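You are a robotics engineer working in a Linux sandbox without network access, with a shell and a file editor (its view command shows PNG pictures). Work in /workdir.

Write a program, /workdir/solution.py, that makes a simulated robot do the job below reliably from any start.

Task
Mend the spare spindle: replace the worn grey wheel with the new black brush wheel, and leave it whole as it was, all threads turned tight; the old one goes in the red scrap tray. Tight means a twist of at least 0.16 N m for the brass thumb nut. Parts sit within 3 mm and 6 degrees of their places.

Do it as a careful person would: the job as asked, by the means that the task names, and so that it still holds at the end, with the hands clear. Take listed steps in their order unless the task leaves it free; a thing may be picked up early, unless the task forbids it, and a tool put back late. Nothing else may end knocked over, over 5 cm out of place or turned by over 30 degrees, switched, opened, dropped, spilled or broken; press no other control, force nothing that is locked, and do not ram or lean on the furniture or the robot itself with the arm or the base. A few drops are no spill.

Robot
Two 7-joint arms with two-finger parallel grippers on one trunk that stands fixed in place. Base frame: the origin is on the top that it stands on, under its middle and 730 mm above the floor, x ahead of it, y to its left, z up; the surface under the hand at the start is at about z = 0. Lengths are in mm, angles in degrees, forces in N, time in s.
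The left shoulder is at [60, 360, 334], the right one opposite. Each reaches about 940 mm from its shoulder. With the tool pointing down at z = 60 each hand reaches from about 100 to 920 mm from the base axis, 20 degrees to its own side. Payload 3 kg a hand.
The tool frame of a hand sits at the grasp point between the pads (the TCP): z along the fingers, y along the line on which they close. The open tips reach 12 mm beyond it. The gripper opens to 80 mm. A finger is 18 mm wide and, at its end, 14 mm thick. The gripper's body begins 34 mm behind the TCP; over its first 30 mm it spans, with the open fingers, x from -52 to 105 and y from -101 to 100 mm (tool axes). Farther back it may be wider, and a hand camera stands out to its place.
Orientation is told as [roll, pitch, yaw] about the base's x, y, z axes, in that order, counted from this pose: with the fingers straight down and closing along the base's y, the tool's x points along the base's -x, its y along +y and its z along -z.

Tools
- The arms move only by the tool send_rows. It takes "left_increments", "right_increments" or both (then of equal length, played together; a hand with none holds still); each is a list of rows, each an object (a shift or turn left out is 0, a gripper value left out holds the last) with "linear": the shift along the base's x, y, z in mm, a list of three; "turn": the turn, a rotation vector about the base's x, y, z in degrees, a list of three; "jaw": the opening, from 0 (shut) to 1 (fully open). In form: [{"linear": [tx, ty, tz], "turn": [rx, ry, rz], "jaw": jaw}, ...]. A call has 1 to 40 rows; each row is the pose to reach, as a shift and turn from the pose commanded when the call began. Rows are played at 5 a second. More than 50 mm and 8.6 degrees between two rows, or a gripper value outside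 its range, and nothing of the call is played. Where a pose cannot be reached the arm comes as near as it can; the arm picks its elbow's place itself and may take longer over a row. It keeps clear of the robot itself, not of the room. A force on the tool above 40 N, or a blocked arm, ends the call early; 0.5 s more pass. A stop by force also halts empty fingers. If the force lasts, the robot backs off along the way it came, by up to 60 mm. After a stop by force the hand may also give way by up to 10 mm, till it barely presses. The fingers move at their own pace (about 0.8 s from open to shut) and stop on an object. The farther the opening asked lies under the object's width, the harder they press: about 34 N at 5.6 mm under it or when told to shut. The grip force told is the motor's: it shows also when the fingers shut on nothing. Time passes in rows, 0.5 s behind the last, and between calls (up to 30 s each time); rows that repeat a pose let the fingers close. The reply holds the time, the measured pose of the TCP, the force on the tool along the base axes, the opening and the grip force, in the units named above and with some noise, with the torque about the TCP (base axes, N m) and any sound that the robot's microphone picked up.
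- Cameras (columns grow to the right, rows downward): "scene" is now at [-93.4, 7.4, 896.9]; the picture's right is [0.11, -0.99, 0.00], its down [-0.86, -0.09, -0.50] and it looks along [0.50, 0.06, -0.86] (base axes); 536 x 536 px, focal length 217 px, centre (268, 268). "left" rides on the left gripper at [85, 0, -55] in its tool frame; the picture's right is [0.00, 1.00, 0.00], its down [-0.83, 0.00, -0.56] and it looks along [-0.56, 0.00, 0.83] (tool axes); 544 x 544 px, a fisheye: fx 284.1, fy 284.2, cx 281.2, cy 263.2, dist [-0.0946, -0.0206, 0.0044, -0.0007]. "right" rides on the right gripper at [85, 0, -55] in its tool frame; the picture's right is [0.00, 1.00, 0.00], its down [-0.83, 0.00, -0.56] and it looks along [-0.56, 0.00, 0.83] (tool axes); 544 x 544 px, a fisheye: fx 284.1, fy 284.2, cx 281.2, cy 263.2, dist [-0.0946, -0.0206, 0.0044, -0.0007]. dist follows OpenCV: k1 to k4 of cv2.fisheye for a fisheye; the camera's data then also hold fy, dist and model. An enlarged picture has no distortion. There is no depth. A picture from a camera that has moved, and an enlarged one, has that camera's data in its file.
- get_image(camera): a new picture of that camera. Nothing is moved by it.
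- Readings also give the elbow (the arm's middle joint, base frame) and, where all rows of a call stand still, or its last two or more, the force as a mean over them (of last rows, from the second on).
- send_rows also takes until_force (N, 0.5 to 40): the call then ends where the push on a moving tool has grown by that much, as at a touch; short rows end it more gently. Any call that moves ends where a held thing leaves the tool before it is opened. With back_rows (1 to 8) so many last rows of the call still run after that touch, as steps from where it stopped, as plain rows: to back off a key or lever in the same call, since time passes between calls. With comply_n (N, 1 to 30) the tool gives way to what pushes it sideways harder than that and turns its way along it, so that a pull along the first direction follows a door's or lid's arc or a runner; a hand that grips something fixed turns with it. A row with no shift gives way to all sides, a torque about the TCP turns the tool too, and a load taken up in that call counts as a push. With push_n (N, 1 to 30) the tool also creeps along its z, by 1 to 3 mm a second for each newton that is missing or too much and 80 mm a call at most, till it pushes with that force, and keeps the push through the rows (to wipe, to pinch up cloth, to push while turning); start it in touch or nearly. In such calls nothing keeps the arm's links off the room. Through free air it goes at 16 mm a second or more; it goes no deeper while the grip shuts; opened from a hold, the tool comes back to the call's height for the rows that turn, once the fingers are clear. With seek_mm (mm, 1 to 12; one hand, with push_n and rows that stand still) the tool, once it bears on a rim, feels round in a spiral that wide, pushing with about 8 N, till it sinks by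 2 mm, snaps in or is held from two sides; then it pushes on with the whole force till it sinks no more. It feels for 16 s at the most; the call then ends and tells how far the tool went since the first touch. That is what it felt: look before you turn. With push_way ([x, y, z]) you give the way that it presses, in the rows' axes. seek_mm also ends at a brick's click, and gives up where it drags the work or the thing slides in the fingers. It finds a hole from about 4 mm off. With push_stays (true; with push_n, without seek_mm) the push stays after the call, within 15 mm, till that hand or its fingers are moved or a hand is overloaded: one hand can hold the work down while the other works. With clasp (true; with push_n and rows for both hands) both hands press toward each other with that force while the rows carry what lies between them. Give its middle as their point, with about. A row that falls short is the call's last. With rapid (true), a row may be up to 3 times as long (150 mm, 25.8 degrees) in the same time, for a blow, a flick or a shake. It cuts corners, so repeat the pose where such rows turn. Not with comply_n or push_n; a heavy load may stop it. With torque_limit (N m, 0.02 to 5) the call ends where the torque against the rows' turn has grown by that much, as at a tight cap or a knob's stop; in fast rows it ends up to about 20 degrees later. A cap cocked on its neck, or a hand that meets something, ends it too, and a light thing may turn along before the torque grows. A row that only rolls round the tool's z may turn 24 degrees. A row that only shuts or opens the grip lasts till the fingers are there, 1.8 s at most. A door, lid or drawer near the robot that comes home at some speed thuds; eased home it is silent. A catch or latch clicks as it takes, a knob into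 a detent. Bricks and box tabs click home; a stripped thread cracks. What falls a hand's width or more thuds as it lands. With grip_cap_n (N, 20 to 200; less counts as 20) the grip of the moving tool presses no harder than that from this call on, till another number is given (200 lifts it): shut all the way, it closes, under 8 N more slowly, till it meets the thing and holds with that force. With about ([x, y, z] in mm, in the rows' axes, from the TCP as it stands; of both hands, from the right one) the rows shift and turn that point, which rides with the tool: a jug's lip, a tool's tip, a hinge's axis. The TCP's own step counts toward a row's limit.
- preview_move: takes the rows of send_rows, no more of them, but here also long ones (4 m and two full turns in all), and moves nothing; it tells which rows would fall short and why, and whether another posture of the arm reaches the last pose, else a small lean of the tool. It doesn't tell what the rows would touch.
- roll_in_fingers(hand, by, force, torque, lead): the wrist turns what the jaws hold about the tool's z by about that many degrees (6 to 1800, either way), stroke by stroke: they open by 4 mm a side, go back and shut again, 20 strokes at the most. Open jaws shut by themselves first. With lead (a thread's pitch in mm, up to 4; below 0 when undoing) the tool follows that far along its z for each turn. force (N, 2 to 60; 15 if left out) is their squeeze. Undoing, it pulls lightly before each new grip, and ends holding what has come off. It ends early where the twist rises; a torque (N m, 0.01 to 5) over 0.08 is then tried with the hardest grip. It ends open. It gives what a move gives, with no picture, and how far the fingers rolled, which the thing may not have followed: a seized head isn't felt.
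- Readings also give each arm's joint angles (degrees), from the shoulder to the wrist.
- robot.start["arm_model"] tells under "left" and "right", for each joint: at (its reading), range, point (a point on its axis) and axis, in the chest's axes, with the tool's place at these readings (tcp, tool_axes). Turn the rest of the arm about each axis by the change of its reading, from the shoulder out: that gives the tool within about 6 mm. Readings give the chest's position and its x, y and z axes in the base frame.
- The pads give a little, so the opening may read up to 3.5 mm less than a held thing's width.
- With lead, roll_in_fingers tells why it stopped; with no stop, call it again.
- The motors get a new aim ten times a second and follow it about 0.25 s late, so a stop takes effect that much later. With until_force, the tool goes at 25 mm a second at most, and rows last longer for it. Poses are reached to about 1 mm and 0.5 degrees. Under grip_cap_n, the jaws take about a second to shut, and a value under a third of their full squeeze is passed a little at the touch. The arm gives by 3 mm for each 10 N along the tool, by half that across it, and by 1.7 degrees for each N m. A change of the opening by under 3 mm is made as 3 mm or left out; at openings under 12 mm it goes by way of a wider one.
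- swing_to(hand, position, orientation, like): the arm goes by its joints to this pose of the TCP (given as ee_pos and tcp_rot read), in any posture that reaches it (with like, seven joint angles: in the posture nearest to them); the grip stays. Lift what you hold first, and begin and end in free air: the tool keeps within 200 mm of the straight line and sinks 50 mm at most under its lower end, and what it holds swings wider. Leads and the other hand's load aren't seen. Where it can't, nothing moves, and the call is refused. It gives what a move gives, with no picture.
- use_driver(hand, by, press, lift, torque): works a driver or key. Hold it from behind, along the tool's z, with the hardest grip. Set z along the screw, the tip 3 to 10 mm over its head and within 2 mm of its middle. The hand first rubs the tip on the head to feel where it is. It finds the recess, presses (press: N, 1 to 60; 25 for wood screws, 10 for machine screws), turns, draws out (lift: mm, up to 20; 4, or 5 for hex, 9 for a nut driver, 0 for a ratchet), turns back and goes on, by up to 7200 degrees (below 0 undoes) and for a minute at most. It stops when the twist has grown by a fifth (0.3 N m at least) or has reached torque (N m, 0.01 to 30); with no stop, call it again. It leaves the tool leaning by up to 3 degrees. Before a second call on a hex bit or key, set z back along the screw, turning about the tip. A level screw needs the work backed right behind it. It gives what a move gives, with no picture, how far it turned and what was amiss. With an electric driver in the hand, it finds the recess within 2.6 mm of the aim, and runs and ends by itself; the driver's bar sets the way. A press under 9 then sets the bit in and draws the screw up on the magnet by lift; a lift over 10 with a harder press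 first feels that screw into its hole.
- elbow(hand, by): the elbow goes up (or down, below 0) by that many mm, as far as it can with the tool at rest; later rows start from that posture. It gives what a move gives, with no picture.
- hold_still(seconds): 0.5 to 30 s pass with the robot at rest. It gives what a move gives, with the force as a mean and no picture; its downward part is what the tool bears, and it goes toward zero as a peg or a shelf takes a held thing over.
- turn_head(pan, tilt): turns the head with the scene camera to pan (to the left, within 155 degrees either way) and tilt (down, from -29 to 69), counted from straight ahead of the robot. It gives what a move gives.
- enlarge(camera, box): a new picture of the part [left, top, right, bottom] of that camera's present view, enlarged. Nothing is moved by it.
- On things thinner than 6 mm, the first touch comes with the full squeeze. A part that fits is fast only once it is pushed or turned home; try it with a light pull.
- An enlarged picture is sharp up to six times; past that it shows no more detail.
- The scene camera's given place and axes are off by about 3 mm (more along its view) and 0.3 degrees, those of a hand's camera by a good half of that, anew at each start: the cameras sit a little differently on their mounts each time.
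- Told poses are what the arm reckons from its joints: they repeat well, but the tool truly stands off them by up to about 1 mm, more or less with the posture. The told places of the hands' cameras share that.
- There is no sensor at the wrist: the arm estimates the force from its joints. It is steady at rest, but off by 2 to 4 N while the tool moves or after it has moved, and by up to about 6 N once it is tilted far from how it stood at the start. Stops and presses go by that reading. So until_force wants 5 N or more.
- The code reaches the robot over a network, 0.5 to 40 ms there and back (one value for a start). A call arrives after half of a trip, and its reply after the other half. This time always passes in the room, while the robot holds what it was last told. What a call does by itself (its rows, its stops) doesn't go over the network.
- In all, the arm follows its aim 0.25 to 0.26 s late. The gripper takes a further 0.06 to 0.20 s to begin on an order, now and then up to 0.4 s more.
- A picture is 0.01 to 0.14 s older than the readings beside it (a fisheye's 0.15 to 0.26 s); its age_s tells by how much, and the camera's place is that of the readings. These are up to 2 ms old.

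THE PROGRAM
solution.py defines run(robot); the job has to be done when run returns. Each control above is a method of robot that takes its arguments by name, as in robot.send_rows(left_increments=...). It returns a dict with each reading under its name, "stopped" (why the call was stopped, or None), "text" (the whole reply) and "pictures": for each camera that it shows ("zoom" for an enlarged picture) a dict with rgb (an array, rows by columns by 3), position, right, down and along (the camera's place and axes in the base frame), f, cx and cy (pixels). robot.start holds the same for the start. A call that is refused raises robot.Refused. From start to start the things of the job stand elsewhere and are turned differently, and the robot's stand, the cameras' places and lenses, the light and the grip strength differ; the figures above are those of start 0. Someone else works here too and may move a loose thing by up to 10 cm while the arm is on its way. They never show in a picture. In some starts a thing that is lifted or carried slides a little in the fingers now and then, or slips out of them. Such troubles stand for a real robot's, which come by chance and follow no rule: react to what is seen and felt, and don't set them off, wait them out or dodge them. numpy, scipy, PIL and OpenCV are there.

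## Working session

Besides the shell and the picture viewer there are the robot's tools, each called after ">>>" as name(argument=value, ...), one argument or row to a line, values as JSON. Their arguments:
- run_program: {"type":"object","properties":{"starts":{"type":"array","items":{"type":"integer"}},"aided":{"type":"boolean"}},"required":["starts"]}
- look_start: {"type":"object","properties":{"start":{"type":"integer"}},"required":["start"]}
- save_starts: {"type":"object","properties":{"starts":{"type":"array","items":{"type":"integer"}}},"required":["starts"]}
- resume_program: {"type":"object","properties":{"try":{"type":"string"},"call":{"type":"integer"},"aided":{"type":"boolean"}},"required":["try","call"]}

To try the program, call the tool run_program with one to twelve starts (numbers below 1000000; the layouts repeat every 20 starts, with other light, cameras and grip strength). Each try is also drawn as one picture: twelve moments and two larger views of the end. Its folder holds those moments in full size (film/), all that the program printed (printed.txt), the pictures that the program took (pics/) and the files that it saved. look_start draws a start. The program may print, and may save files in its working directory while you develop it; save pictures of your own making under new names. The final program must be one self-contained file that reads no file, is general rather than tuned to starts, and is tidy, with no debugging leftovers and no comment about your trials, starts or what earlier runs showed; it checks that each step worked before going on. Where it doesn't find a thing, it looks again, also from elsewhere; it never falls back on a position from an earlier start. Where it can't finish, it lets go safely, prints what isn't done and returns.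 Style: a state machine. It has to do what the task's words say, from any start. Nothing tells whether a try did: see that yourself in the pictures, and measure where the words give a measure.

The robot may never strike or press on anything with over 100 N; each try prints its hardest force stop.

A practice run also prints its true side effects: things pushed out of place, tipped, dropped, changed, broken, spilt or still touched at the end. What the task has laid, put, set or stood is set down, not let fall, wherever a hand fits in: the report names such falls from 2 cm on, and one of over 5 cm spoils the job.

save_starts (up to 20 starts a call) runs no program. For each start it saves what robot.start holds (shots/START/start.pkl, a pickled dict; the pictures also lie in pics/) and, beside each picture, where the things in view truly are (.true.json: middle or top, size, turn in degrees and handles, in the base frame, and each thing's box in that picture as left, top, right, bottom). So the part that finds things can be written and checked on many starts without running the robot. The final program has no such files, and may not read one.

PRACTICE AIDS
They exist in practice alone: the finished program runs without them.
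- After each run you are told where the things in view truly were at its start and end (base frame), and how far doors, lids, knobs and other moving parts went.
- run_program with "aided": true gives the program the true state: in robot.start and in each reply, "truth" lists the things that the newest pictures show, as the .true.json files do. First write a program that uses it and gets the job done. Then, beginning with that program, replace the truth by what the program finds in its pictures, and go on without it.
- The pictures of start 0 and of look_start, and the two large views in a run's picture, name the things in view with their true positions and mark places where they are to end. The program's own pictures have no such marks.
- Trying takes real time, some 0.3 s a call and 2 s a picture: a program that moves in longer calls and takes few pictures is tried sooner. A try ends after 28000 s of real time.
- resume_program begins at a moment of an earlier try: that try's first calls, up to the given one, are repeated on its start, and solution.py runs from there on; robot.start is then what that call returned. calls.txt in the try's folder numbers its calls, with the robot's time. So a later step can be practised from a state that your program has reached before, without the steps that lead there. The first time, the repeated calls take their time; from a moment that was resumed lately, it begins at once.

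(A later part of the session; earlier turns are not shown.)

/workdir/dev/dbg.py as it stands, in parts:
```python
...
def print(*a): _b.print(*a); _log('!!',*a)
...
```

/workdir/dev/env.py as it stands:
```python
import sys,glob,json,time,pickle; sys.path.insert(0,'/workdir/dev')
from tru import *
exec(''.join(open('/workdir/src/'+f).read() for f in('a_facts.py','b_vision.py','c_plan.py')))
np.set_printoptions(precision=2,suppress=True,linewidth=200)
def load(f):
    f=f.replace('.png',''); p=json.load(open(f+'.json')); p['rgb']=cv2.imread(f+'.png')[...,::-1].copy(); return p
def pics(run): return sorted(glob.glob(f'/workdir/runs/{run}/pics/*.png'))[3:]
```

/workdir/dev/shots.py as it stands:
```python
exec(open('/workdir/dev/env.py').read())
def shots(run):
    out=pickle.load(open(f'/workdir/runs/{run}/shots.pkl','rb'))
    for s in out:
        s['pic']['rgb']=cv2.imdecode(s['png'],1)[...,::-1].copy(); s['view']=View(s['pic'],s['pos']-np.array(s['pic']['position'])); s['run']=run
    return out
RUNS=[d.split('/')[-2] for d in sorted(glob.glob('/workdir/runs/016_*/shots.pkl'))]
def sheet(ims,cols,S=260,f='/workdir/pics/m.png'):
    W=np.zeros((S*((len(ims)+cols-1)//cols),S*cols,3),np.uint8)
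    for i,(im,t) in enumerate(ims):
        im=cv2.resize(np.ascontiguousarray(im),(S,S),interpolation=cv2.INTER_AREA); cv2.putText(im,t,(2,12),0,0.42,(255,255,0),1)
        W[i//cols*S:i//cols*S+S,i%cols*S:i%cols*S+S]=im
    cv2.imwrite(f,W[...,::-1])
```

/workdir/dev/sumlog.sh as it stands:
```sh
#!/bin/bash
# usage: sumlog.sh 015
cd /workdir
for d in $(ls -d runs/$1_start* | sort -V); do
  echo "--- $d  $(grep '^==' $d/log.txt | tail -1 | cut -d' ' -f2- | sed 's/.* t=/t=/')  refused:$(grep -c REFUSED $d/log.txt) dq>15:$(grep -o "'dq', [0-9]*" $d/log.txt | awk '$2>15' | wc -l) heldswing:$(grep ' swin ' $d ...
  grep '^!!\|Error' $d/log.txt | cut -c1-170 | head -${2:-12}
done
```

>>> run_program(
  starts=[44,182,188,110],
  aided=true,
)

```text
start 44: the program ran to its end; ended at 626 s after 425 calls; force stops 0; side effects: none; picture: runs/027_start44/film.png
truly, at the start (base frame, mm): black brush wheel middle [297.0, -279.0, 15.0], turned 45.0 degrees; brown brush wheel middle [285.0, -95.0, 85.0], turned -90.0 degrees; calico mop middle [285.0, -95.0, 131.0], turned -90.0 degrees; clamp flange middle [285.0, -95.0, 151.0], turned -90.0 degrees; brass thumb nut middle [285.0, -95.0, 164.0], turned -90.0 degrees; worn grey wheel middle [285.0, -95.0, 55.0], turned -90.0 degrees; spindle scrap top [375.0, 235.0, 4.0], turned -90.0 degrees; leaflet middle [612.0, -218.0, 133.0], turned -89.0 degrees
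truly, at the end (base frame, mm): black brush wheel middle [285.0, -96.0, 55.0], turned 55.0 degrees; brown brush wheel middle [285.0, -95.0, 85.0], turned -110.0 degrees; calico mop middle [285.0, -95.0, 131.0], turned -70.0 degrees; clamp flange middle [285.0, -95.0, 151.0], turned -90.0 degrees; brass thumb nut middle [285.0, -95.0, 164.0], turned -1.0 degrees; worn grey wheel middle [371.0, 233.0, 19.0], turned -90.0 degrees; spindle scrap top [375.0, 235.0, 4.0], turned -90.0 degrees
The spindle is mended.

start 182: the program ran to its end; ended at 608 s after 425 calls; force stops 0; side effects: none; picture: runs/027_start182/film.png
truly, at the start (base frame, mm): black brush wheel middle [266.0, -331.0, 15.0], turned -44.0 degrees; brown brush wheel middle [235.0, -45.0, 85.0], turned -90.0 degrees; calico mop middle [235.0, -45.0, 131.0], turned -90.0 degrees; clamp flange middle [235.0, -45.0, 151.0], turned -90.0 degrees; brass thumb nut middle [235.0, -45.0, 164.0], turned -90.0 degrees; worn grey wheel middle [235.0, -45.0, 55.0], turned -90.0 degrees; spindle scrap top [325.0, 285.0, 4.0], turned -90.0 degrees; leaflet middle [554.0, -1.0, 133.0], turned -98.0 degrees; red scrap tray middle [325.0, 285.0, 15.0], turned -90.0 degrees
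truly, at the end (base frame, mm): black brush wheel middle [235.0, -45.0, 55.0], turned -84.0 degrees; brown brush wheel middle [236.0, -45.0, 85.0], turned -100.0 degrees; calico mop middle [235.0, -45.0, 131.0], turned -80.0 degrees; clamp flange middle [235.0, -45.0, 151.0], turned -101.0 degrees; brass thumb nut middle [235.0, -45.0, 164.0], turned -141.0 degrees; worn grey wheel middle [323.0, 284.0, 19.0], turned -75.0 degrees; spindle scrap top [325.0, 285.0, 4.0], turned -90.0 degrees
The spindle is mended.

start 188: the program ran to its end; ended at 622 s after 435 calls; force stops 0; side effects: none; picture: runs/027_start188/film.png
truly, at the start (base frame, mm): black brush wheel middle [275.0, -321.0, 15.0], turned 13.0 degrees; brown brush wheel middle [235.0, -45.0, 85.0], turned -90.0 degrees; calico mop middle [235.0, -45.0, 131.0], turned -90.0 degrees; clamp flange middle [235.0, -45.0, 151.0], turned -90.0 degrees; brass thumb nut middle [235.0, -45.0, 164.0], turned -90.0 degrees; worn grey wheel middle [235.0, -45.0, 55.0], turned -90.0 degrees; spindle scrap top [325.0, 285.0, 4.0], turned -90.0 degrees; leaflet middle [562.0, -111.0, 133.0], turned -91.0 degrees
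truly, at the end (base frame, mm): black brush wheel middle [236.0, -45.0, 55.0], turned -17.0 degrees; brown brush wheel middle [235.0, -45.0, 85.0], turned -90.0 degrees; red spacer middle [235.0, -45.0, 108.0], turned -90.0 degrees; calico mop middle [235.0, -45.0, 131.0], turned -80.0 degrees; clamp flange middle [235.0, -45.0, 151.0], turned -90.0 degrees; brass thumb nut middle [235.0, -45.0, 164.0], turned -140.0 degrees; worn grey wheel middle [322.0, 285.0, 19.0], turned -90.0 degrees; spindle scrap top [325.0, 285.0, 4.0], turned -90.0 degrees
The spindle is mended.

start 110: the program ran to its end; ended at 650 s after 455 calls; force stops 0; side effects: none; picture: runs/027_start110/film.png
truly, at the start (base frame, mm): black brush wheel middle [289.0, -499.0, 15.0], turned 14.0 degrees; brown brush wheel middle [285.0, -145.0, 85.0], turned -90.0 degrees; calico mop middle [285.0, -145.0, 131.0], turned -90.0 degrees; clamp flange middle [285.0, -145.0, 151.0], turned -90.0 degrees; brass thumb nut middle [285.0, -145.0, 164.0], turned -90.0 degrees; worn grey wheel middle [285.0, -145.0, 55.0], turned -90.0 degrees; spindle scrap top [375.0, 185.0, 4.0], turned -90.0 degrees; leaflet middle [563.0, -142.0, 133.0], turned -105.0 degrees
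truly, at the end (base frame, mm): black brush wheel middle [285.0, -145.0, 55.0], turned 74.0 degrees; brown brush wheel middle [285.0, -145.0, 85.0], turned -78.0 degrees; calico mop middle [285.0, -146.0, 131.0], turned -90.0 degrees; clamp flange middle [284.0, -145.0, 151.0], turned -109.0 degrees; brass thumb nut middle [285.0, -145.0, 164.0], turned -91.0 degrees; worn grey wheel middle [371.0, 185.0, 19.0], turned -90.0 degrees; spindle scrap top [375.0, 185.0, 4.0], turned -90.0 degrees
The spindle is mended.
```

```bash
cd /workdir; dev/sumlog.sh 027; grep -A14 '== tighten' runs/027_start44/log.txt | cut -c1-260 | tail -8;  grep ' roll ' runs/027_start44/log.txt | cut -c1-400; grep -h gauge_top runs/027_start*/log.txt | awk '{print $(NF-10),$0}' | sort -k1 | head -0; grep -h 'gauge_top' runs/027_start*/log.txt | sed 's/.*#[0-9]* //' | awk '{for(i=1;i<=NF;i++) if($i ~ /^[01]\.[0-9][0-9]$/){print $i, $1,$2; break}}' | sort -n | head -8
```

```text
--- runs/027_start44  t=621 call 420  refused:0 dq>15:0 heldswing:0 40N:0 leant:0
!! TRUTH brass thumb nut [285.0, -95.0, 164.0] tilt 0 [156.0, 173.0] hand [371.9 233.  220.1]
!! The spindle is mended.
--- runs/027_start110  t=646 call 450  refused:0 dq>15:2 heldswing:0 40N:0 leant:0
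!! TRUTH brass thumb nut [285.0, -145.0, 164.0] tilt 0 [156.0, 173.0] hand [369.4 184.1 220.7]
!! The spindle is mended.
--- runs/027_start182  t=601 call 419  refused:0 dq>15:0 heldswing:0 40N:0 leant:0
!! TRUTH brass thumb nut [235.0, -45.0, 164.0] tilt 0 [156.0, 173.0] hand [324.1 283.9 220.1]
!! The spindle is mended.
--- runs/027_start188  t=615 call 429  refused:0 dq>15:0 heldswing:0 40N:0 leant:0
!! TRUTH brass thumb nut [235.0, -45.0, 164.0] tilt 0 [156.0, 173.0] hand [323.1 285.7 219.9]
!! The spindle is mended.
  #372 505s send l {'until_force': 10.0} p [286.0, -95.2, 178.0] F [-1.6, -1.5, 2.2] w 51.9 ff 0.0  
  #373 508s send l  p [285.2, -95.1, 177.2] F [1.7, 0.6, 0.5] w 51.9 ff 0.0  
  #374 509s send l  p [285.2, -94.7, 178.1] F [-1.3, 1.5, -0.7] w 35.2 ff 35.7  
  #375 512s send l  p [285.5, -94.8, 176.9] F [-0.8, 1.2, 0.7] w 35.2 ff 35.9  
  #376 513s send l  p [285.5, -94.8, 176.9] F [-0.9, 1.2, 0.7] w 52.4 ff 0.0  
  #377 516s send l  p [285.5, -95.2, 176.4] F [0.1, -0.1, 0.9] w 52.4 ff 0.0  
  #378 518s send l  p [284.9, -94.8, 176.1] F [-0.1, 2.2, 0.1] w 35.2 ff 35.6  
  #379 521s send l  p [285.4, -94.8, 174.9] F [0.4, -0.3, 0.0] w 35.2 ff 35.8  
  #401 588s roll l  p [285.7, -95.3, 170.0] F [-1.6, -0.1, 1.4] w 53.7 ff 0.0  fingers rolled: 2.0 | strokes: 2 | stopped: the twist at the wrist rose to the torque asked for
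  #402 600s roll l  p [285.7, -95.4, 169.9] F [0.0, -1.0, 0.8] w 53.7 ff 0.0  fingers rolled: 0.0 | strokes: 2 | stopped: the twist at the wrist rose to the torque asked for
0.68 clamp flange
0.84 black brush
0.84 brass thumb
0.84 red spacer
0.85 clamp flange
0.86 brass thumb
0.86 brass thumb
0.86 clamp flange
```

View /workdir/runs/027_start182/film.png

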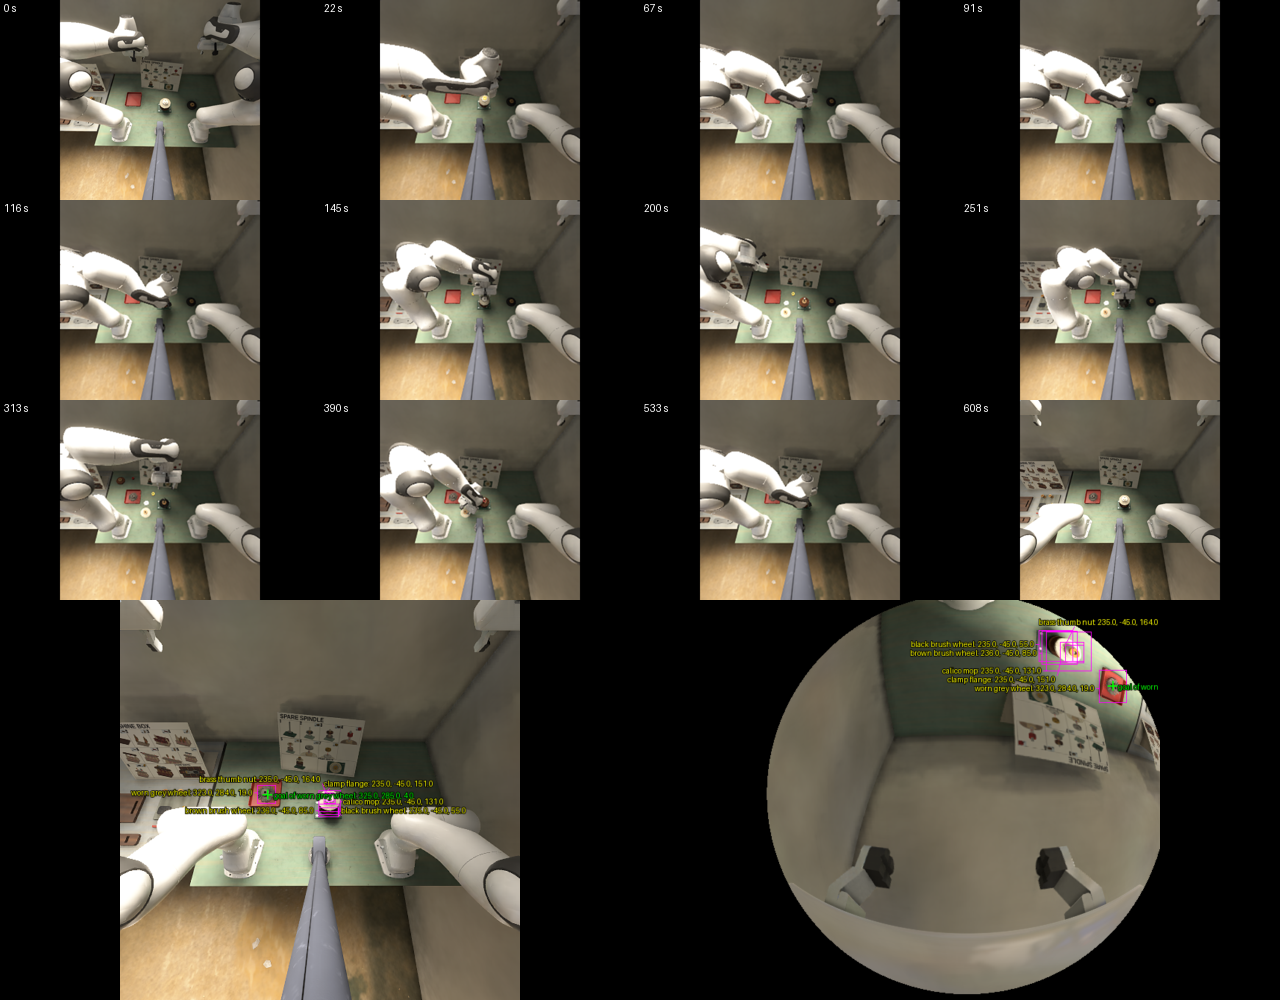

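>>> run_program(
  starts=[200,201,203,205,206,207,209,211,212,214,217,219],
  aided=true,
)

```text
start 200: the program ran to its end; ended at 623 s after 435 calls; force stops 0; side effects: none; picture: runs/028_start200/film.png
truly, at the start (base frame, mm): black brush wheel middle [199.0, -290.0, 15.0], turned -84.0 degrees; brown brush wheel middle [185.0, -45.0, 85.0], turned -90.0 degrees; calico mop middle [185.0, -45.0, 131.0], turned -90.0 degrees; clamp flange middle [185.0, -45.0, 151.0], turned -90.0 degrees; brass thumb nut middle [185.0, -45.0, 164.0], turned -90.0 degrees; worn grey wheel middle [185.0, -45.0, 55.0], turned -90.0 degrees; spindle scrap top [275.0, 285.0, 4.0], turned -90.0 degrees; leaflet middle [507.0, -148.0, 133.0], turned -93.0 degrees
truly, at the end (base frame, mm): black brush wheel middle [185.0, -45.0, 55.0], turned -154.0 degrees; brown brush wheel middle [185.0, -46.0, 85.0], turned -90.0 degrees; red spacer middle [185.0, -46.0, 108.0], turned -100.0 degrees; calico mop middle [185.0, -45.0, 131.0], turned -80.0 degrees; clamp flange middle [185.0, -46.0, 151.0], turned -100.0 degrees; brass thumb nut middle [185.0, -45.0, 164.0], turned -150.0 degrees; worn grey wheel middle [274.0, 286.0, 19.0], turned -101.0 degrees; spindle scrap top [275.0, 285.0, 4.0], turned -90.0 degrees
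The spindle is mended.

start 201: the program ran to its end; ended at 623 s after 426 calls; force stops 0; side effects: none; picture: runs/028_start201/film.png
truly, at the start (base frame, mm): black brush wheel middle [191.0, -198.0, 15.0], turned -28.0 degrees; brown brush wheel middle [285.0, 5.0, 85.0], turned -90.0 degrees; calico mop middle [285.0, 5.0, 131.0], turned -90.0 degrees; clamp flange middle [285.0, 5.0, 151.0], turned -90.0 degrees; brass thumb nut middle [285.0, 5.0, 164.0], turned -90.0 degrees; worn grey wheel middle [285.0, 5.0, 55.0], turned -90.0 degrees; spindle scrap top [375.0, 335.0, 4.0], turned -90.0 degrees; leaflet middle [567.0, -142.0, 133.0], turned -74.0 degrees; red scrap tray middle [375.0, 335.0, 15.0], turned -90.0 degrees
truly, at the end (base frame, mm): black brush wheel middle [285.0, 5.0, 55.0], turned 12.0 degrees; brown brush wheel middle [285.0, 5.0, 85.0], turned -85.0 degrees; calico mop middle [285.0, 5.0, 131.0], turned -110.0 degrees; clamp flange middle [286.0, 5.0, 151.0], turned -94.0 degrees; brass thumb nut middle [285.0, 5.0, 164.0], turned -110.0 degrees; worn grey wheel middle [375.0, 332.0, 19.0], turned -90.0 degrees; spindle scrap top [375.0, 335.0, 4.0], turned -90.0 degrees
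The spindle is mended.

start 203: the program ran to its end; ended at 645 s after 465 calls; force stops 0; side effects: none; picture: runs/028_start203/film.png
truly, at the start (base frame, mm): black brush wheel middle [403.0, -383.0, 15.0], turned 179.0 degrees; brown brush wheel middle [285.0, -145.0, 85.0], turned -90.0 degrees; calico mop middle [285.0, -145.0, 131.0], turned -90.0 degrees; clamp flange middle [285.0, -145.0, 151.0], turned -90.0 degrees; brass thumb nut middle [285.0, -145.0, 164.0], turned -90.0 degrees; worn grey wheel middle [285.0, -145.0, 55.0], turned -90.0 degrees; spindle scrap top [375.0, 185.0, 4.0], turned -90.0 degrees; leaflet middle [619.0, -228.0, 133.0], turned -93.0 degrees
truly, at the end (base frame, mm): black brush wheel middle [285.0, -145.0, 55.0], turned 119.0 degrees; brown brush wheel middle [285.0, -146.0, 85.0], turned -90.0 degrees; calico mop middle [285.0, -145.0, 131.0], turned -70.0 degrees; clamp flange middle [285.0, -145.0, 151.0], turned -70.0 degrees; brass thumb nut middle [285.0, -145.0, 164.0], turned 0.0 degrees; worn grey wheel middle [372.0, 185.0, 19.0], turned -90.0 degrees; spindle scrap top [375.0, 185.0, 4.0], turned -90.0 degrees
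pick_up: the brown brush wheel slipped out
The spindle is mended.

start 205: the program ran to its end; ended at 608 s after 427 calls; force stops 0; side effects: none; picture: runs/028_start205/film.png
truly, at the start (base frame, mm): black brush wheel middle [246.0, -148.0, 15.0], turned -55.0 degrees; brown brush wheel middle [235.0, 5.0, 85.0], turned -90.0 degrees; calico mop middle [235.0, 5.0, 131.0], turned -90.0 degrees; clamp flange middle [235.0, 5.0, 151.0], turned -90.0 degrees; brass thumb nut middle [235.0, 5.0, 164.0], turned -90.0 degrees; worn grey wheel middle [235.0, 5.0, 55.0], turned -90.0 degrees; spindle scrap top [325.0, 335.0, 4.0], turned -90.0 degrees; leaflet middle [462.0, -204.0, 133.0], turned -82.0 degrees; red scrap tray middle [325.0, 335.0, 15.0], turned -90.0 degrees
truly, at the end (base frame, mm): black brush wheel middle [235.0, 5.0, 55.0], turned -104.0 degrees; brown brush wheel middle [235.0, 5.0, 85.0], turned 39.0 degrees; calico mop middle [235.0, 5.0, 131.0], turned -80.0 degrees; clamp flange middle [235.0, 4.0, 151.0], turned -91.0 degrees; brass thumb nut middle [235.0, 5.0, 164.0], turned 160.0 degrees; worn grey wheel middle [325.0, 334.0, 19.0], turned -16.0 degrees; spindle scrap top [325.0, 335.0, 4.0], turned -90.0 degrees
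The spindle is mended.

start 206: the program ran to its end; ended at 729 s after 538 calls; force stops 0; side effects: none; picture: runs/028_start206/film.png
truly, at the start (base frame, mm): black brush wheel middle [307.0, -368.0, 15.0], turned 52.0 degrees; brown brush wheel middle [235.0, -195.0, 85.0], turned -90.0 degrees; calico mop middle [235.0, -195.0, 131.0], turned -90.0 degrees; clamp flange middle [235.0, -195.0, 151.0], turned -90.0 degrees; brass thumb nut middle [235.0, -195.0, 164.0], turned -90.0 degrees; worn grey wheel middle [235.0, -195.0, 55.0], turned -90.0 degrees; spindle scrap top [325.0, 135.0, 4.0], turned -90.0 degrees; leaflet middle [553.0, -374.0, 133.0], turned -90.0 degrees; red scrap tray middle [325.0, 135.0, 15.0], turned -90.0 degrees
truly, at the end (base frame, mm): black brush wheel middle [235.0, -195.0, 55.0], turned 18.0 degrees; brown brush wheel middle [235.0, -195.0, 85.0], turned -78.0 degrees; calico mop middle [235.0, -195.0, 131.0], turned -90.0 degrees; clamp flange middle [235.0, -195.0, 151.0], turned -106.0 degrees; brass thumb nut middle [235.0, -195.0, 164.0], turned -88.0 degrees; worn grey wheel middle [321.0, 134.0, 19.0], turned -90.0 degrees; spindle scrap top [325.0, 135.0, 4.0], turned -90.0 degrees
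lift_off: the clamp flange slipped out
pick_up: the brown brush wheel slipped out
pick_up: the brass thumb nut slipped out
The spindle is mended.

start 207: the program ran to its end; ended at 600 s after 424 calls; force stops 0; side effects: none; picture: runs/028_start207/film.png
truly, at the start (base frame, mm): black brush wheel middle [246.0, -263.0, 15.0], turned -170.0 degrees; brown brush wheel middle [285.0, -95.0, 85.0], turned -90.0 degrees; calico mop middle [285.0, -95.0, 131.0], turned -90.0 degrees; clamp flange middle [285.0, -95.0, 151.0], turned -90.0 degrees; brass thumb nut middle [285.0, -95.0, 164.0], turned -90.0 degrees; worn grey wheel middle [285.0, -95.0, 55.0], turned -90.0 degrees; spindle scrap top [375.0, 235.0, 4.0], turned -90.0 degrees; leaflet middle [521.0, -114.0, 133.0], turned -78.0 degrees; red scrap tray middle [375.0, 235.0, 15.0], turned -90.0 degrees
truly, at the end (base frame, mm): black brush wheel middle [285.0, -96.0, 55.0], turned -100.0 degrees; brown brush wheel middle [285.0, -95.0, 85.0], turned -99.0 degrees; calico mop middle [285.0, -95.0, 131.0], turned -40.0 degrees; clamp flange middle [285.0, -95.0, 151.0], turned -87.0 degrees; brass thumb nut middle [285.0, -95.0, 164.0], turned -63.0 degrees; worn grey wheel middle [372.0, 234.0, 19.0], turned -134.0 degrees; spindle scrap top [375.0, 235.0, 4.0], turned -90.0 degrees
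The spindle is mended.

start 209: the program ran to its end; ended at 621 s after 431 calls; force stops 0; side effects: none; picture: runs/028_start209/film.png
truly, at the start (base frame, mm): black brush wheel middle [205.0, -136.0, 15.0], turned 14.0 degrees; brown brush wheel middle [285.0, 5.0, 85.0], turned -90.0 degrees; calico mop middle [285.0, 5.0, 131.0], turned -90.0 degrees; clamp flange middle [285.0, 5.0, 151.0], turned -90.0 degrees; brass thumb nut middle [285.0, 5.0, 164.0], turned -90.0 degrees; worn grey wheel middle [285.0, 5.0, 55.0], turned -90.0 degrees; spindle scrap top [375.0, 335.0, 4.0], turned -90.0 degrees; leaflet middle [542.0, -195.0, 133.0], turned -96.0 degrees; red scrap tray middle [375.0, 335.0, 15.0], turned -90.0 degrees
truly, at the end (base frame, mm): black brush wheel middle [286.0, 5.0, 55.0], turned 64.0 degrees; brown brush wheel middle [285.0, 5.0, 85.0], turned -90.0 degrees; red spacer middle [285.0, 5.0, 108.0], turned -100.0 degrees; calico mop middle [285.0, 4.0, 131.0], turned -70.0 degrees; clamp flange middle [285.0, 4.0, 151.0], turned -77.0 degrees; brass thumb nut middle [285.0, 5.0, 164.0], turned -86.0 degrees; worn grey wheel middle [372.0, 334.0, 19.0], turned -90.0 degrees; spindle scrap top [375.0, 335.0, 4.0], turned -90.0 degrees
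The spindle is mended.

start 211: the program ran to its end; ended at 615 s after 426 calls; force stops 0; side effects: none; picture: runs/028_start211/film.png
truly, at the start (base frame, mm): black brush wheel middle [278.0, -286.0, 15.0], turned -119.0 degrees; brown brush wheel middle [285.0, -95.0, 85.0], turned -90.0 degrees; calico mop middle [285.0, -95.0, 131.0], turned -90.0 degrees; clamp flange middle [285.0, -95.0, 151.0], turned -90.0 degrees; brass thumb nut middle [285.0, -95.0, 164.0], turned -90.0 degrees; worn grey wheel middle [285.0, -95.0, 55.0], turned -90.0 degrees; spindle scrap top [375.0, 235.0, 4.0], turned -90.0 degrees; leaflet middle [577.0, -120.0, 133.0], turned -83.0 degrees
truly, at the end (base frame, mm): black brush wheel middle [286.0, -95.0, 55.0], turned -119.0 degrees; brown brush wheel middle [286.0, -95.0, 85.0], turned -90.0 degrees; calico mop middle [285.0, -95.0, 131.0], turned -80.0 degrees; clamp flange middle [285.0, -95.0, 151.0], turned -90.0 degrees; brass thumb nut middle [285.0, -95.0, 164.0], turned -130.0 degrees; worn grey wheel middle [371.0, 234.0, 19.0], turned -90.0 degrees; spindle scrap top [375.0, 235.0, 4.0], turned -90.0 degrees
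The spindle is mended.

start 212: the program ran to its end; ended at 676 s after 471 calls; force stops 0; side effects: none; picture: runs/028_start212/film.png
truly, at the start (base frame, mm): black brush wheel middle [111.0, -218.0, 15.0], turned 70.0 degrees; brown brush wheel middle [235.0, 5.0, 85.0], turned -90.0 degrees; calico mop middle [235.0, 5.0, 131.0], turned -90.0 degrees; clamp flange middle [235.0, 5.0, 151.0], turned -90.0 degrees; brass thumb nut middle [235.0, 5.0, 164.0], turned -90.0 degrees; worn grey wheel middle [235.0, 5.0, 55.0], turned -90.0 degrees; spindle scrap top [325.0, 335.0, 4.0], turned -90.0 degrees; leaflet middle [510.0, 12.0, 133.0], turned -96.0 degrees
truly, at the end (base frame, mm): black brush wheel middle [235.0, 4.0, 55.0], turned 40.0 degrees; brown brush wheel middle [235.0, 5.0, 85.0], turned -95.0 degrees; red spacer middle [235.0, 5.0, 108.0], turned -79.0 degrees; calico mop middle [236.0, 5.0, 131.0], turned -40.0 degrees; clamp flange middle [235.0, 5.0, 151.0], turned -103.0 degrees; brass thumb nut middle [235.0, 5.0, 164.0], turned -161.0 degrees; worn grey wheel middle [321.0, 335.0, 19.0], turned -93.0 degrees; spindle scrap top [325.0, 335.0, 4.0], turned -90.0 degrees
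start_nut: the brass thumb nut has shifted in the fingers
The spindle is mended.

start 214: the program ran to its end; ended at 728 s after 530 calls; force stops 0; side effects: none; picture: runs/028_start214/film.png
truly, at the start (base frame, mm): black brush wheel middle [267.0, -194.0, 15.0], turned -64.0 degrees; brown brush wheel middle [235.0, -45.0, 85.0], turned -90.0 degrees; calico mop middle [235.0, -45.0, 131.0], turned -90.0 degrees; clamp flange middle [235.0, -45.0, 151.0], turned -90.0 degrees; brass thumb nut middle [235.0, -45.0, 164.0], turned -90.0 degrees; worn grey wheel middle [235.0, -45.0, 55.0], turned -90.0 degrees; spindle scrap top [325.0, 285.0, 4.0], turned -90.0 degrees; leaflet middle [486.0, -74.0, 133.0], turned -88.0 degrees
truly, at the end (base frame, mm): black brush wheel middle [235.0, -45.0, 55.0], turned 16.0 degrees; brown brush wheel middle [235.0, -45.0, 85.0], turned -139.0 degrees; red spacer middle [235.0, -46.0, 108.0], turned -87.0 degrees; calico mop middle [235.0, -45.0, 131.0], turned -75.0 degrees; clamp flange middle [235.0, -45.0, 151.0], turned 129.0 degrees; brass thumb nut middle [235.0, -45.0, 164.0], turned 174.0 degrees; worn grey wheel middle [323.0, 291.0, 19.0], turned -110.0 degrees; spindle scrap top [326.0, 294.0, 4.0], turned -92.0 degrees
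park: the clamp flange slipped out
examine: that is not the clamp flange
park: the brown brush wheel slipped out
The spindle is mended.

start 217: the program ran to its end; ended at 664 s after 459 calls; force stops 0; side effects: none; picture: runs/028_start217/film.png
truly, at the start (base frame, mm): black brush wheel middle [337.0, -343.0, 15.0], turned 106.0 degrees; brown brush wheel middle [235.0, -195.0, 85.0], turned -90.0 degrees; calico mop middle [235.0, -195.0, 131.0], turned -90.0 degrees; clamp flange middle [235.0, -195.0, 151.0], turned -90.0 degrees; brass thumb nut middle [235.0, -195.0, 164.0], turned -90.0 degrees; worn grey wheel middle [235.0, -195.0, 55.0], turned -90.0 degrees; spindle scrap top [325.0, 135.0, 4.0], turned -90.0 degrees; leaflet middle [523.0, -200.0, 133.0], turned -92.0 degrees
truly, at the end (base frame, mm): black brush wheel middle [235.0, -195.0, 55.0], turned -173.0 degrees; brown brush wheel middle [235.0, -195.0, 85.0], turned -17.0 degrees; calico mop middle [235.0, -195.0, 131.0], turned -90.0 degrees; clamp flange middle [235.0, -196.0, 151.0], turned -90.0 degrees; brass thumb nut middle [235.0, -195.0, 164.0], turned -94.0 degrees; worn grey wheel middle [323.0, 132.0, 19.0], turned -60.0 degrees; spindle scrap top [325.0, 135.0, 4.0], turned -90.0 degrees
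The spindle is mended.

start 219: the program ran to its end; ended at 618 s after 424 calls; force stops 0; side effects: none; picture: runs/028_start219/film.png
truly, at the start (base frame, mm): black brush wheel middle [252.0, -357.0, 15.0], turned 124.0 degrees; brown brush wheel middle [285.0, -145.0, 85.0], turned -90.0 degrees; calico mop middle [285.0, -145.0, 131.0], turned -90.0 degrees; clamp flange middle [285.0, -145.0, 151.0], turned -90.0 degrees; brass thumb nut middle [285.0, -145.0, 164.0], turned -90.0 degrees; worn grey wheel middle [285.0, -145.0, 55.0], turned -90.0 degrees; spindle scrap top [375.0, 185.0, 4.0], turned -90.0 degrees; leaflet middle [512.0, -200.0, 133.0], turned -84.0 degrees
truly, at the end (base frame, mm): black brush wheel middle [285.0, -146.0, 55.0], turned 154.0 degrees; brown brush wheel middle [286.0, -145.0, 85.0], turned -88.0 degrees; calico mop middle [284.0, -145.0, 131.0], turned -70.0 degrees; clamp flange middle [285.0, -146.0, 151.0], turned -90.0 degrees; brass thumb nut middle [285.0, -145.0, 164.0], turned -121.0 degrees; worn grey wheel middle [373.0, 182.0, 19.0], turned -89.0 degrees; spindle scrap top [375.0, 185.0, 4.0], turned -90.0 degrees
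The spindle is mended.
```

```bash
cd /workdir; dev/sumlog.sh 028 14 | grep -v 'mended\|TRUTH brass thumb nut .*164.0\] tilt 0'
```

```text
--- runs/028_start200  t=615 call 429  refused:0 dq>15:0 heldswing:0 40N:0 leant:0
--- runs/028_start201  t=618 call 421  refused:0 dq>15:0 heldswing:0 40N:0 leant:0
--- runs/028_start203  t=640 call 460  refused:0 dq>15:2 heldswing:0 40N:0 leant:0
!! pick_up: the brown brush wheel slipped out
!! TRUTH brown brush wheel [186.0, 145.0, 15.0] tilt 0 [0.0, 30.0] hand [186.6 144.  219.9]
!! fit_pose #260 brown brush wheel 1.38 [185.9 144.7  15. ] tilt 2 bearing 1 true ([186.0, 145.0, 15.0], 0)
--- runs/028_start205  t=600 call 421  refused:0 dq>15:0 heldswing:0 40N:0 leant:0
--- runs/028_start206  t=725 call 533  refused:0 dq>15:0 heldswing:0 40N:0 leant:0
!! lift_off: the clamp flange slipped out
!! TRUTH clamp flange [235.0, -195.0, 151.0] tilt 0 [146.0, 155.0] hand [ 237.3 -194.   220.2]
!! fit_pose #131 clamp flange 0.85 [ 235.1 -194.1  151.5] tilt 1 bearing 130 true ([235.0, -195.0, 151.0], 0)
!! pick_up: the brown brush wheel slipped out
!! TRUTH brown brush wheel [544.0, 237.0, 15.0] tilt 0 [0.0, 30.0] hand [535.6 233.9 220.3]
!! fit_pose #298 brown brush wheel 1.26 [543.7 236.2  14.9] tilt 1 bearing 139 true ([544.0, 237.0, 15.0], 0)
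!! pick_up: the brass thumb nut slipped out
!! TRUTH brass thumb nut [360.0, -76.0, 9.0] tilt 0 [0.0, 17.0] hand [359.9 -79.5 220.2]
!! fit_pose #453 brass thumb nut 1.25 [360.9 -75.4   7.5] tilt 2 bearing 137 true ([360.0, -76.0, 9.0], 0)
--- runs/028_start207  t=596 call 419  refused:0 dq>15:0 heldswing:0 40N:0 leant:0
--- runs/028_start209  t=613 call 425  refused:0 dq>15:2 heldswing:0 40N:0 leant:1
--- runs/028_start211  t=610 call 421  refused:0 dq>15:0 heldswing:0 40N:0 leant:0
--- runs/028_start212  t=667 call 465  refused:0 dq>15:0 heldswing:0 40N:0 leant:0
!! start_nut: the brass thumb nut has shifted in the fingers
!! fit_pose #380 brass thumb nut 1.28 [ 290.1 -160.9    8.7] tilt 0 bearing 164 true ([290.0, -161.0, 9.0], 0)
--- runs/028_start214  t=720 call 524  refused:0 dq>15:0 heldswing:0 40N:0 leant:0
!! park: the clamp flange slipped out
!! TRUTH clamp flange [310.0, 167.0, 5.0] tilt 180 [0.0, 9.0] hand [245.2  30.7 220.2]
!! fit_pose #139 clamp flange 0.41 [389.6  20.7  20.4] tilt 89 bearing -176 true ([310.0, 167.0, 5.0], 180)
!! examine: that is not the clamp flange
!! TRUTH clamp flange [310.0, 167.0, 5.0] tilt 180 [0.0, 9.0] hand [ 416.2 -122.3  219.8]
!! fit_pose #168 clamp flange 1.10 [310.2 166.    2.2] tilt 3 bearing -29 true ([310.0, 167.0, 5.0], 180)
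!! park: the brown brush wheel slipped out
!! TRUTH brown brush wheel [464.0, 455.0, 15.0] tilt 0 [0.0, 30.0] hand [465.1 452.4 220.1]
!! fit_pose #241 brown brush wheel 1.31 [465.  452.8  16. ] tilt 2 bearing 91 true ([464.0, 455.0, 15.0], 0)
--- runs/028_start217  t=659 call 454  refused:0 dq>15:0 heldswing:0 40N:0 leant:0
--- runs/028_start219  t=614 call 419  refused:0 dq>15:2 heldswing:0 40N:0 leant:0
```

```bash
cd /workdir; grep -n 'spot_tray\|^==\|!!' runs/028_start214/log.txt | cut -c1-150 | sed -n 1,60p; python3 - <<'E'
exec(open('/workdir/dev/shots.py').read())
import os
D=pickle.load(open('/workdir/runs/028_start214/data.pkl','rb'))
ims=[]
for d in D:
    t=d['truth'].get('spindle scrap')
    if d['f']=='fit_pose' and 'flange' in d['part']: ims+=[(cv2.imdecode(v['png'],1)[...,::-1],'214 #%d'%d['call']) for v in d['views']]
last=None
for d in D:
    t=d['truth'].get('spindle scrap')
    if t and t['top']!=last: print(d['call'],d.get('state'),t['top']); last=t['top']
for r in ('028_start214','028_start211'):
  for d in pickle.load(open(f'/workdir/runs/{r}/data.pkl','rb')):
    if d['f']=='gauge_top' and 'flange' in d['part'] and d['state']=='pick_up': ims.append((load(f"/workdir/runs/{r}/pics/%03d_zoom"%d['call'])['rgb'],r))
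sheet(ims,4,260)
E
```

```text
1:== survey None t=0 call 0
4:    spot_tray #7 0.84 [326.3 288.8  15. ] 0.0 err [1.3 3.8]
5:    spot_tray #7 0.71 [325.  287.5  15. ] 0.0 err [0.  2.5]
6:    spot_tray #7 0.93 [328.5 281.3  15. ] 0.0 err [ 3.5 -3.7]
8:== sight_shaft None t=6 call 16
26:== lay_out black brush wheel t=49 call 42
27:== undo_nut brass thumb nut t=49 call 42
70:== lift_off brass thumb nut t=131 call 87
72:== park brass thumb nut t=132 call 88
80:== take_off clamp flange t=146 call 97
87:== lift_off clamp flange t=155 call 105
89:== park clamp flange t=157 call 106
91:!! park: the clamp flange slipped out
92:== recover clamp flange t=159 call 108
96:!! TRUTH clamp flange [310.0, 167.0, 5.0] tilt 180 [0.0, 9.0] hand [245.2  30.7 220.2]
97:== search clamp flange t=162 call 112
107:== examine clamp flange t=170 call 122
115:!! fit_pose #139 clamp flange 0.41 [389.6  20.7  20.4] tilt 89 bearing -176 true ([310.0, 167.0, 5.0], 180)
116:!! examine: that is not the clamp flange
117:== recover clamp flange t=185 call 139
119:!! TRUTH clamp flange [310.0, 167.0, 5.0] tilt 180 [0.0, 9.0] hand [ 416.2 -122.3  219.8]
120:== search clamp flange t=188 call 141
128:== examine clamp flange t=199 call 153
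134:!! fit_pose #168 clamp flange 1.10 [310.2 166.    2.2] tilt 3 bearing -29 true ([310.0, 167.0, 5.0], 180)
135:== take_off calico mop t=215 call 168
143:== lift_off calico mop t=231 call 177
145:== park calico mop t=234 call 178
153:== take_off red spacer t=246 call 187
160:== lift_off red spacer t=256 call 195
162:== park red spacer t=259 call 196
170:== take_off brown brush wheel t=273 call 205
177:== lift_off brown brush wheel t=284 call 213
179:== park brown brush wheel t=288 call 214
182:!! park: the brown brush wheel slipped out
183:== recover brown brush wheel t=295 call 217
187:!! TRUTH brown brush wheel [464.0, 455.0, 15.0] tilt 0 [0.0, 30.0] hand [465.1 452.4 220.1]
188:== search brown brush wheel t=298 call 221
191:== examine brown brush wheel t=301 call 224
198:!! fit_pose #241 brown brush wheel 1.31 [465.  452.8  16. ] tilt 2 bearing 91 true ([464.0, 455.0, 15.0], 0)
199:== take_off worn grey wheel t=317 call 241
206:== lift_off worn grey wheel t=333 call 249
208:== scrap worn grey wheel t=339 call 250
211:    spot_tray #255 0.60 [323.5 291.3  25. ] -5.0 err [-2.5 -2.7]
220:    spot_tray #265 0.99 [326.  293.8  25. ] 0.0 err [ 0.  -0.2]
221:== pick_up black brush wheel t=355 call 265
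234:== put_on black brush wheel t=374 call 281
245:== pick_up brown brush wheel t=392 call 294
258:== put_on brown brush wheel t=410 call 310
269:== pick_up red spacer t=428 call 323
282:== put_on red spacer t=446 call 339
293:== pick_up calico mop t=462 call 352
306:== put_on calico mop t=479 call 368
319:== pick_up clamp flange t=495 call 383
333:== park clamp flange t=515 call 400
341:== pick_up clamp flange t=527 call 409
355:== put_on clamp flange t=547 call 426
366:== pick_up brass thumb nut t=560 call 439
379:== start_nut brass thumb nut t=580 call 455
387:== tighten brass thumb nut t=596 call 464
426:== inspect brass thumb nut t=697 call 505
16 survey [325.0, 285.0, 4.0]
120 search [326.0, 294.0, 4.0]Traceback (most recent call last):
  File "<stdin>", line 14, in <module>
  File "<string>", line 6, in load
FileNotFoundError: [Errno 2] No such file or directory: '/workdir/runs/028_start214/pics/394_zoom.json'
```

View /workdir/pics/m.png

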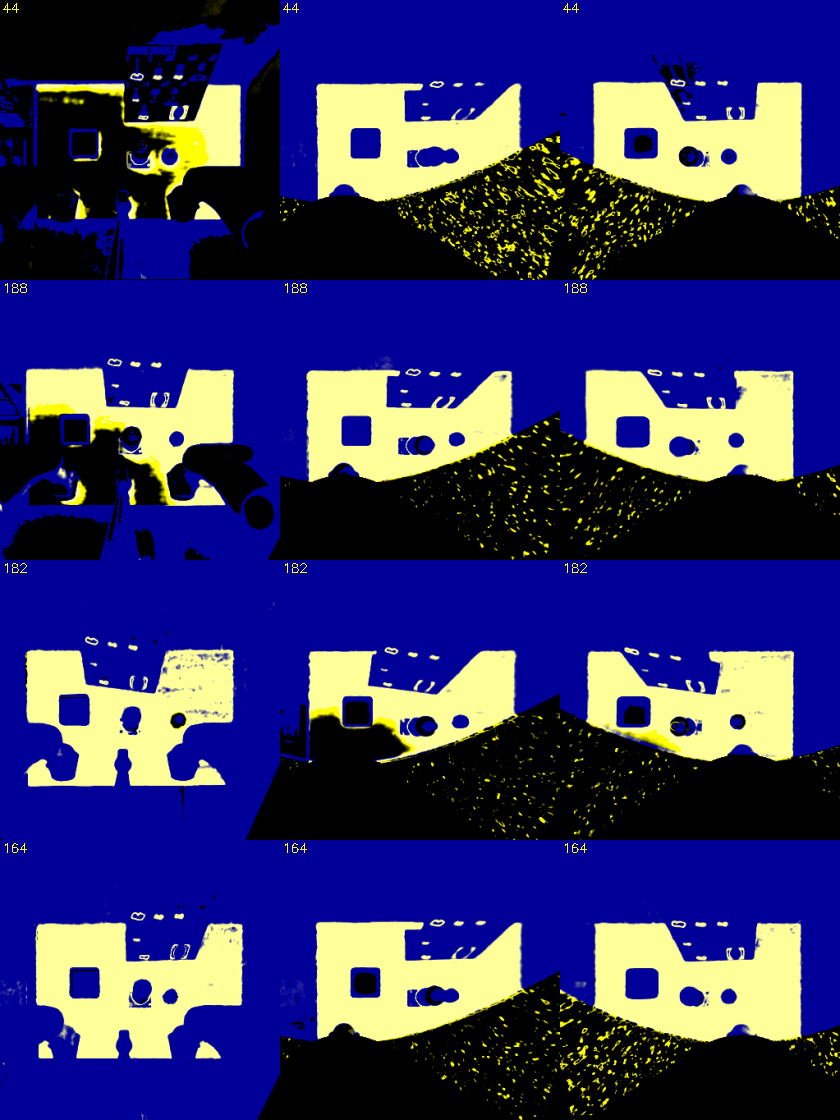

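```bash
cd /workdir; python3 - <<'E'
exec(open('/workdir/dev/shots.py').read())
ims=[]
for r in ('028_start214','028_start206'):
  for d in pickle.load(open(f'/workdir/runs/{r}/data.pkl','rb')):
    if d['f']=='fit_pose' and 'flange' in d['part']: ims+=[(cv2.imdecode(v['png'],1)[...,::-1],r[-3:]+' #%d'%d['call']) for v in d['views']]
sheet(ims,3,250)
E
sed -n '97,115p' runs/028_start214/log.txt | grep spot | cut -c1-150; grep -B3 -A3 'shifted' runs/028_start212/log.txt | cut -c1-200
```

```text
    spot_part #120 clamp flange 0.26 [236.1 -41.4 155. ] err [ -73.9 -208.4  146. ] tilt 180 0.0s
    spot_part #120 clamp flange 0.36 [234.3 -41.9 173. ] err [ -75.7 -208.9  164. ] tilt 180 0.0s
    spot_part #120 clamp flange 0.21 [244.6 -32.7 143. ] err [ -65.4 -199.7  134. ] tilt 180 0.0s
    spot_part #122 clamp flange 0.34 [ 322.8 -155.7    9. ] err [  12.8 -322.7    0. ] tilt 180 0.0s
    spot_part #122 clamp flange 0.35 [ 318.3 -149.8   25. ] err [   8.3 -316.8   16. ] tilt 180 0.0s
    spot_patch #122 clamp flange 0.62 [377.2  -1.8  12. ] err [  67.2 -168.8    3. ] tilt 180 0.1s
    spot_patch #129 clamp flange 0.16 [344.8 -59.4  12. ] err [  34.8 -226.4    3. ] tilt 180 0.2s
    spot_part #129 clamp flange 0.08 [306.5 -17.9   9. ] err [  -3.5 -184.9    0. ] tilt 180 0.1s
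== start_nut brass thumb nut t=466 call 353
  #355 473s send l  p [234.7, 4.7, 219.5] F [0.8, -0.1, -1.0] w 34.4 ff 36.7  
    gauge_top #357 brass thumb nut 0.95 [234.8   4.6 215.3] err [-0.2 -0.4  0.3] tilt 0 0.1s
!! start_nut: the brass thumb nut has shifted in the fingers
== recover brass thumb nut t=474 call 357
== park brass thumb nut t=474 call 357
  #359 477s send l  p [290.0, -160.4, 220.4] F [-0.5, 0.5, -1.0] w 34.4 ff 37.0  
```

View /workdir/pics/m.png

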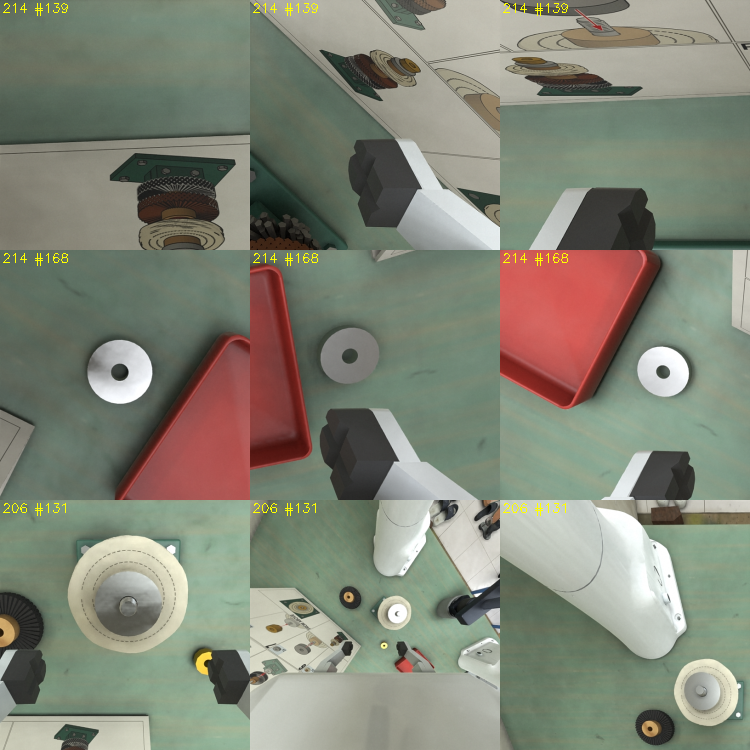

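```bash
cd /workdir; for f in $(ls runs/0{1[0-9],2[0-9]}_start*/log.txt 2>/dev/null); do awk -v f=$f '/^==/{s=$2" "$3" "$4} /left the tool/{print substr(f,6,13),s,$2,$0}' $f | sed 's/ F \[.*//; s/#[0-9]* [0-9]*s send//' | cut -c1-130; done | head -40; grep -h 'left the tool' runs/028_start214/log.txt | cut -c1-330
```

```text
014_start0/lo pick_up black brush 300s    l  p [246.0, -278.5, 132.7]
014_start10/l pick_up black brush 381s    r  p [326.1, -453.1, 214.2]
014_start10/l pick_up black brush 430s    r  p [327.8, -451.1, 196.0]
014_start10/l pick_up black brush 532s    r  p [327.3, -451.1, 116.7]
014_start10/l pick_up black brush 792s    r  p [326.9, -450.2, 110.9]
014_start10/l pick_up black brush 1522s    r  p [327.3, -450.8, 111.7]
015_start10/l park black brush 69s    r {'until_force': 8.0} p [222.5, 39.8, 44.9]
015_start12/l lift_off worn grey 251s    l {'until_force': 14.0} p [237.2, 5.0, 146.2]
015_start14/l lift_off worn grey 262s    l {'until_force': 14.0} p [237.3, -43.6, 98.2]
015_start17/l pick_up brass thumb 479s    l  p [254.9, -31.4, 220.1]
015_start3/lo park clamp flange 146s    l  p [246.6, -47.1, 219.4]
020_start43/l lift_off clamp flange 274s    l {'until_force': 14.0} p [288.4, -145.5, 180.3]
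028_start203/ pick_up brown brush 330s    l {'until_force': 14.0} p [186.8, 143.4, 59.6]
028_start206/ lift_off clamp flange 152s    l {'until_force': 14.0} p [237.6, -194.3, 188.7]
028_start206/ pick_up brown brush 371s    l  p [535.2, 233.8, 159.8]
028_start206/ pick_up brass thumb 546s    l {'until_force': 14.0} p [359.5, -79.9, 36.8]
028_start214/ park clamp flange 159s    l  p [245.5, 30.4, 201.2]
028_start214/ park brown brush 295s    l  p [465.3, 452.5, 151.9]
  #108 159s send l  p [245.5, 30.4, 201.2] F [-0.9, -1.5, 0.9] w 0.0 ff 17.9  heard: thud | stopped in row 5 (left hand): the held thing left the tool; the commanded pose is now the measured one
  #217 295s send l  p [465.3, 452.5, 151.9] F [1.7, -1.4, -0.2] w 0.0 ff 7.2  heard: thud | stopped in row 3 (left hand): the held thing left the tool; the commanded pose is now the measured one
```

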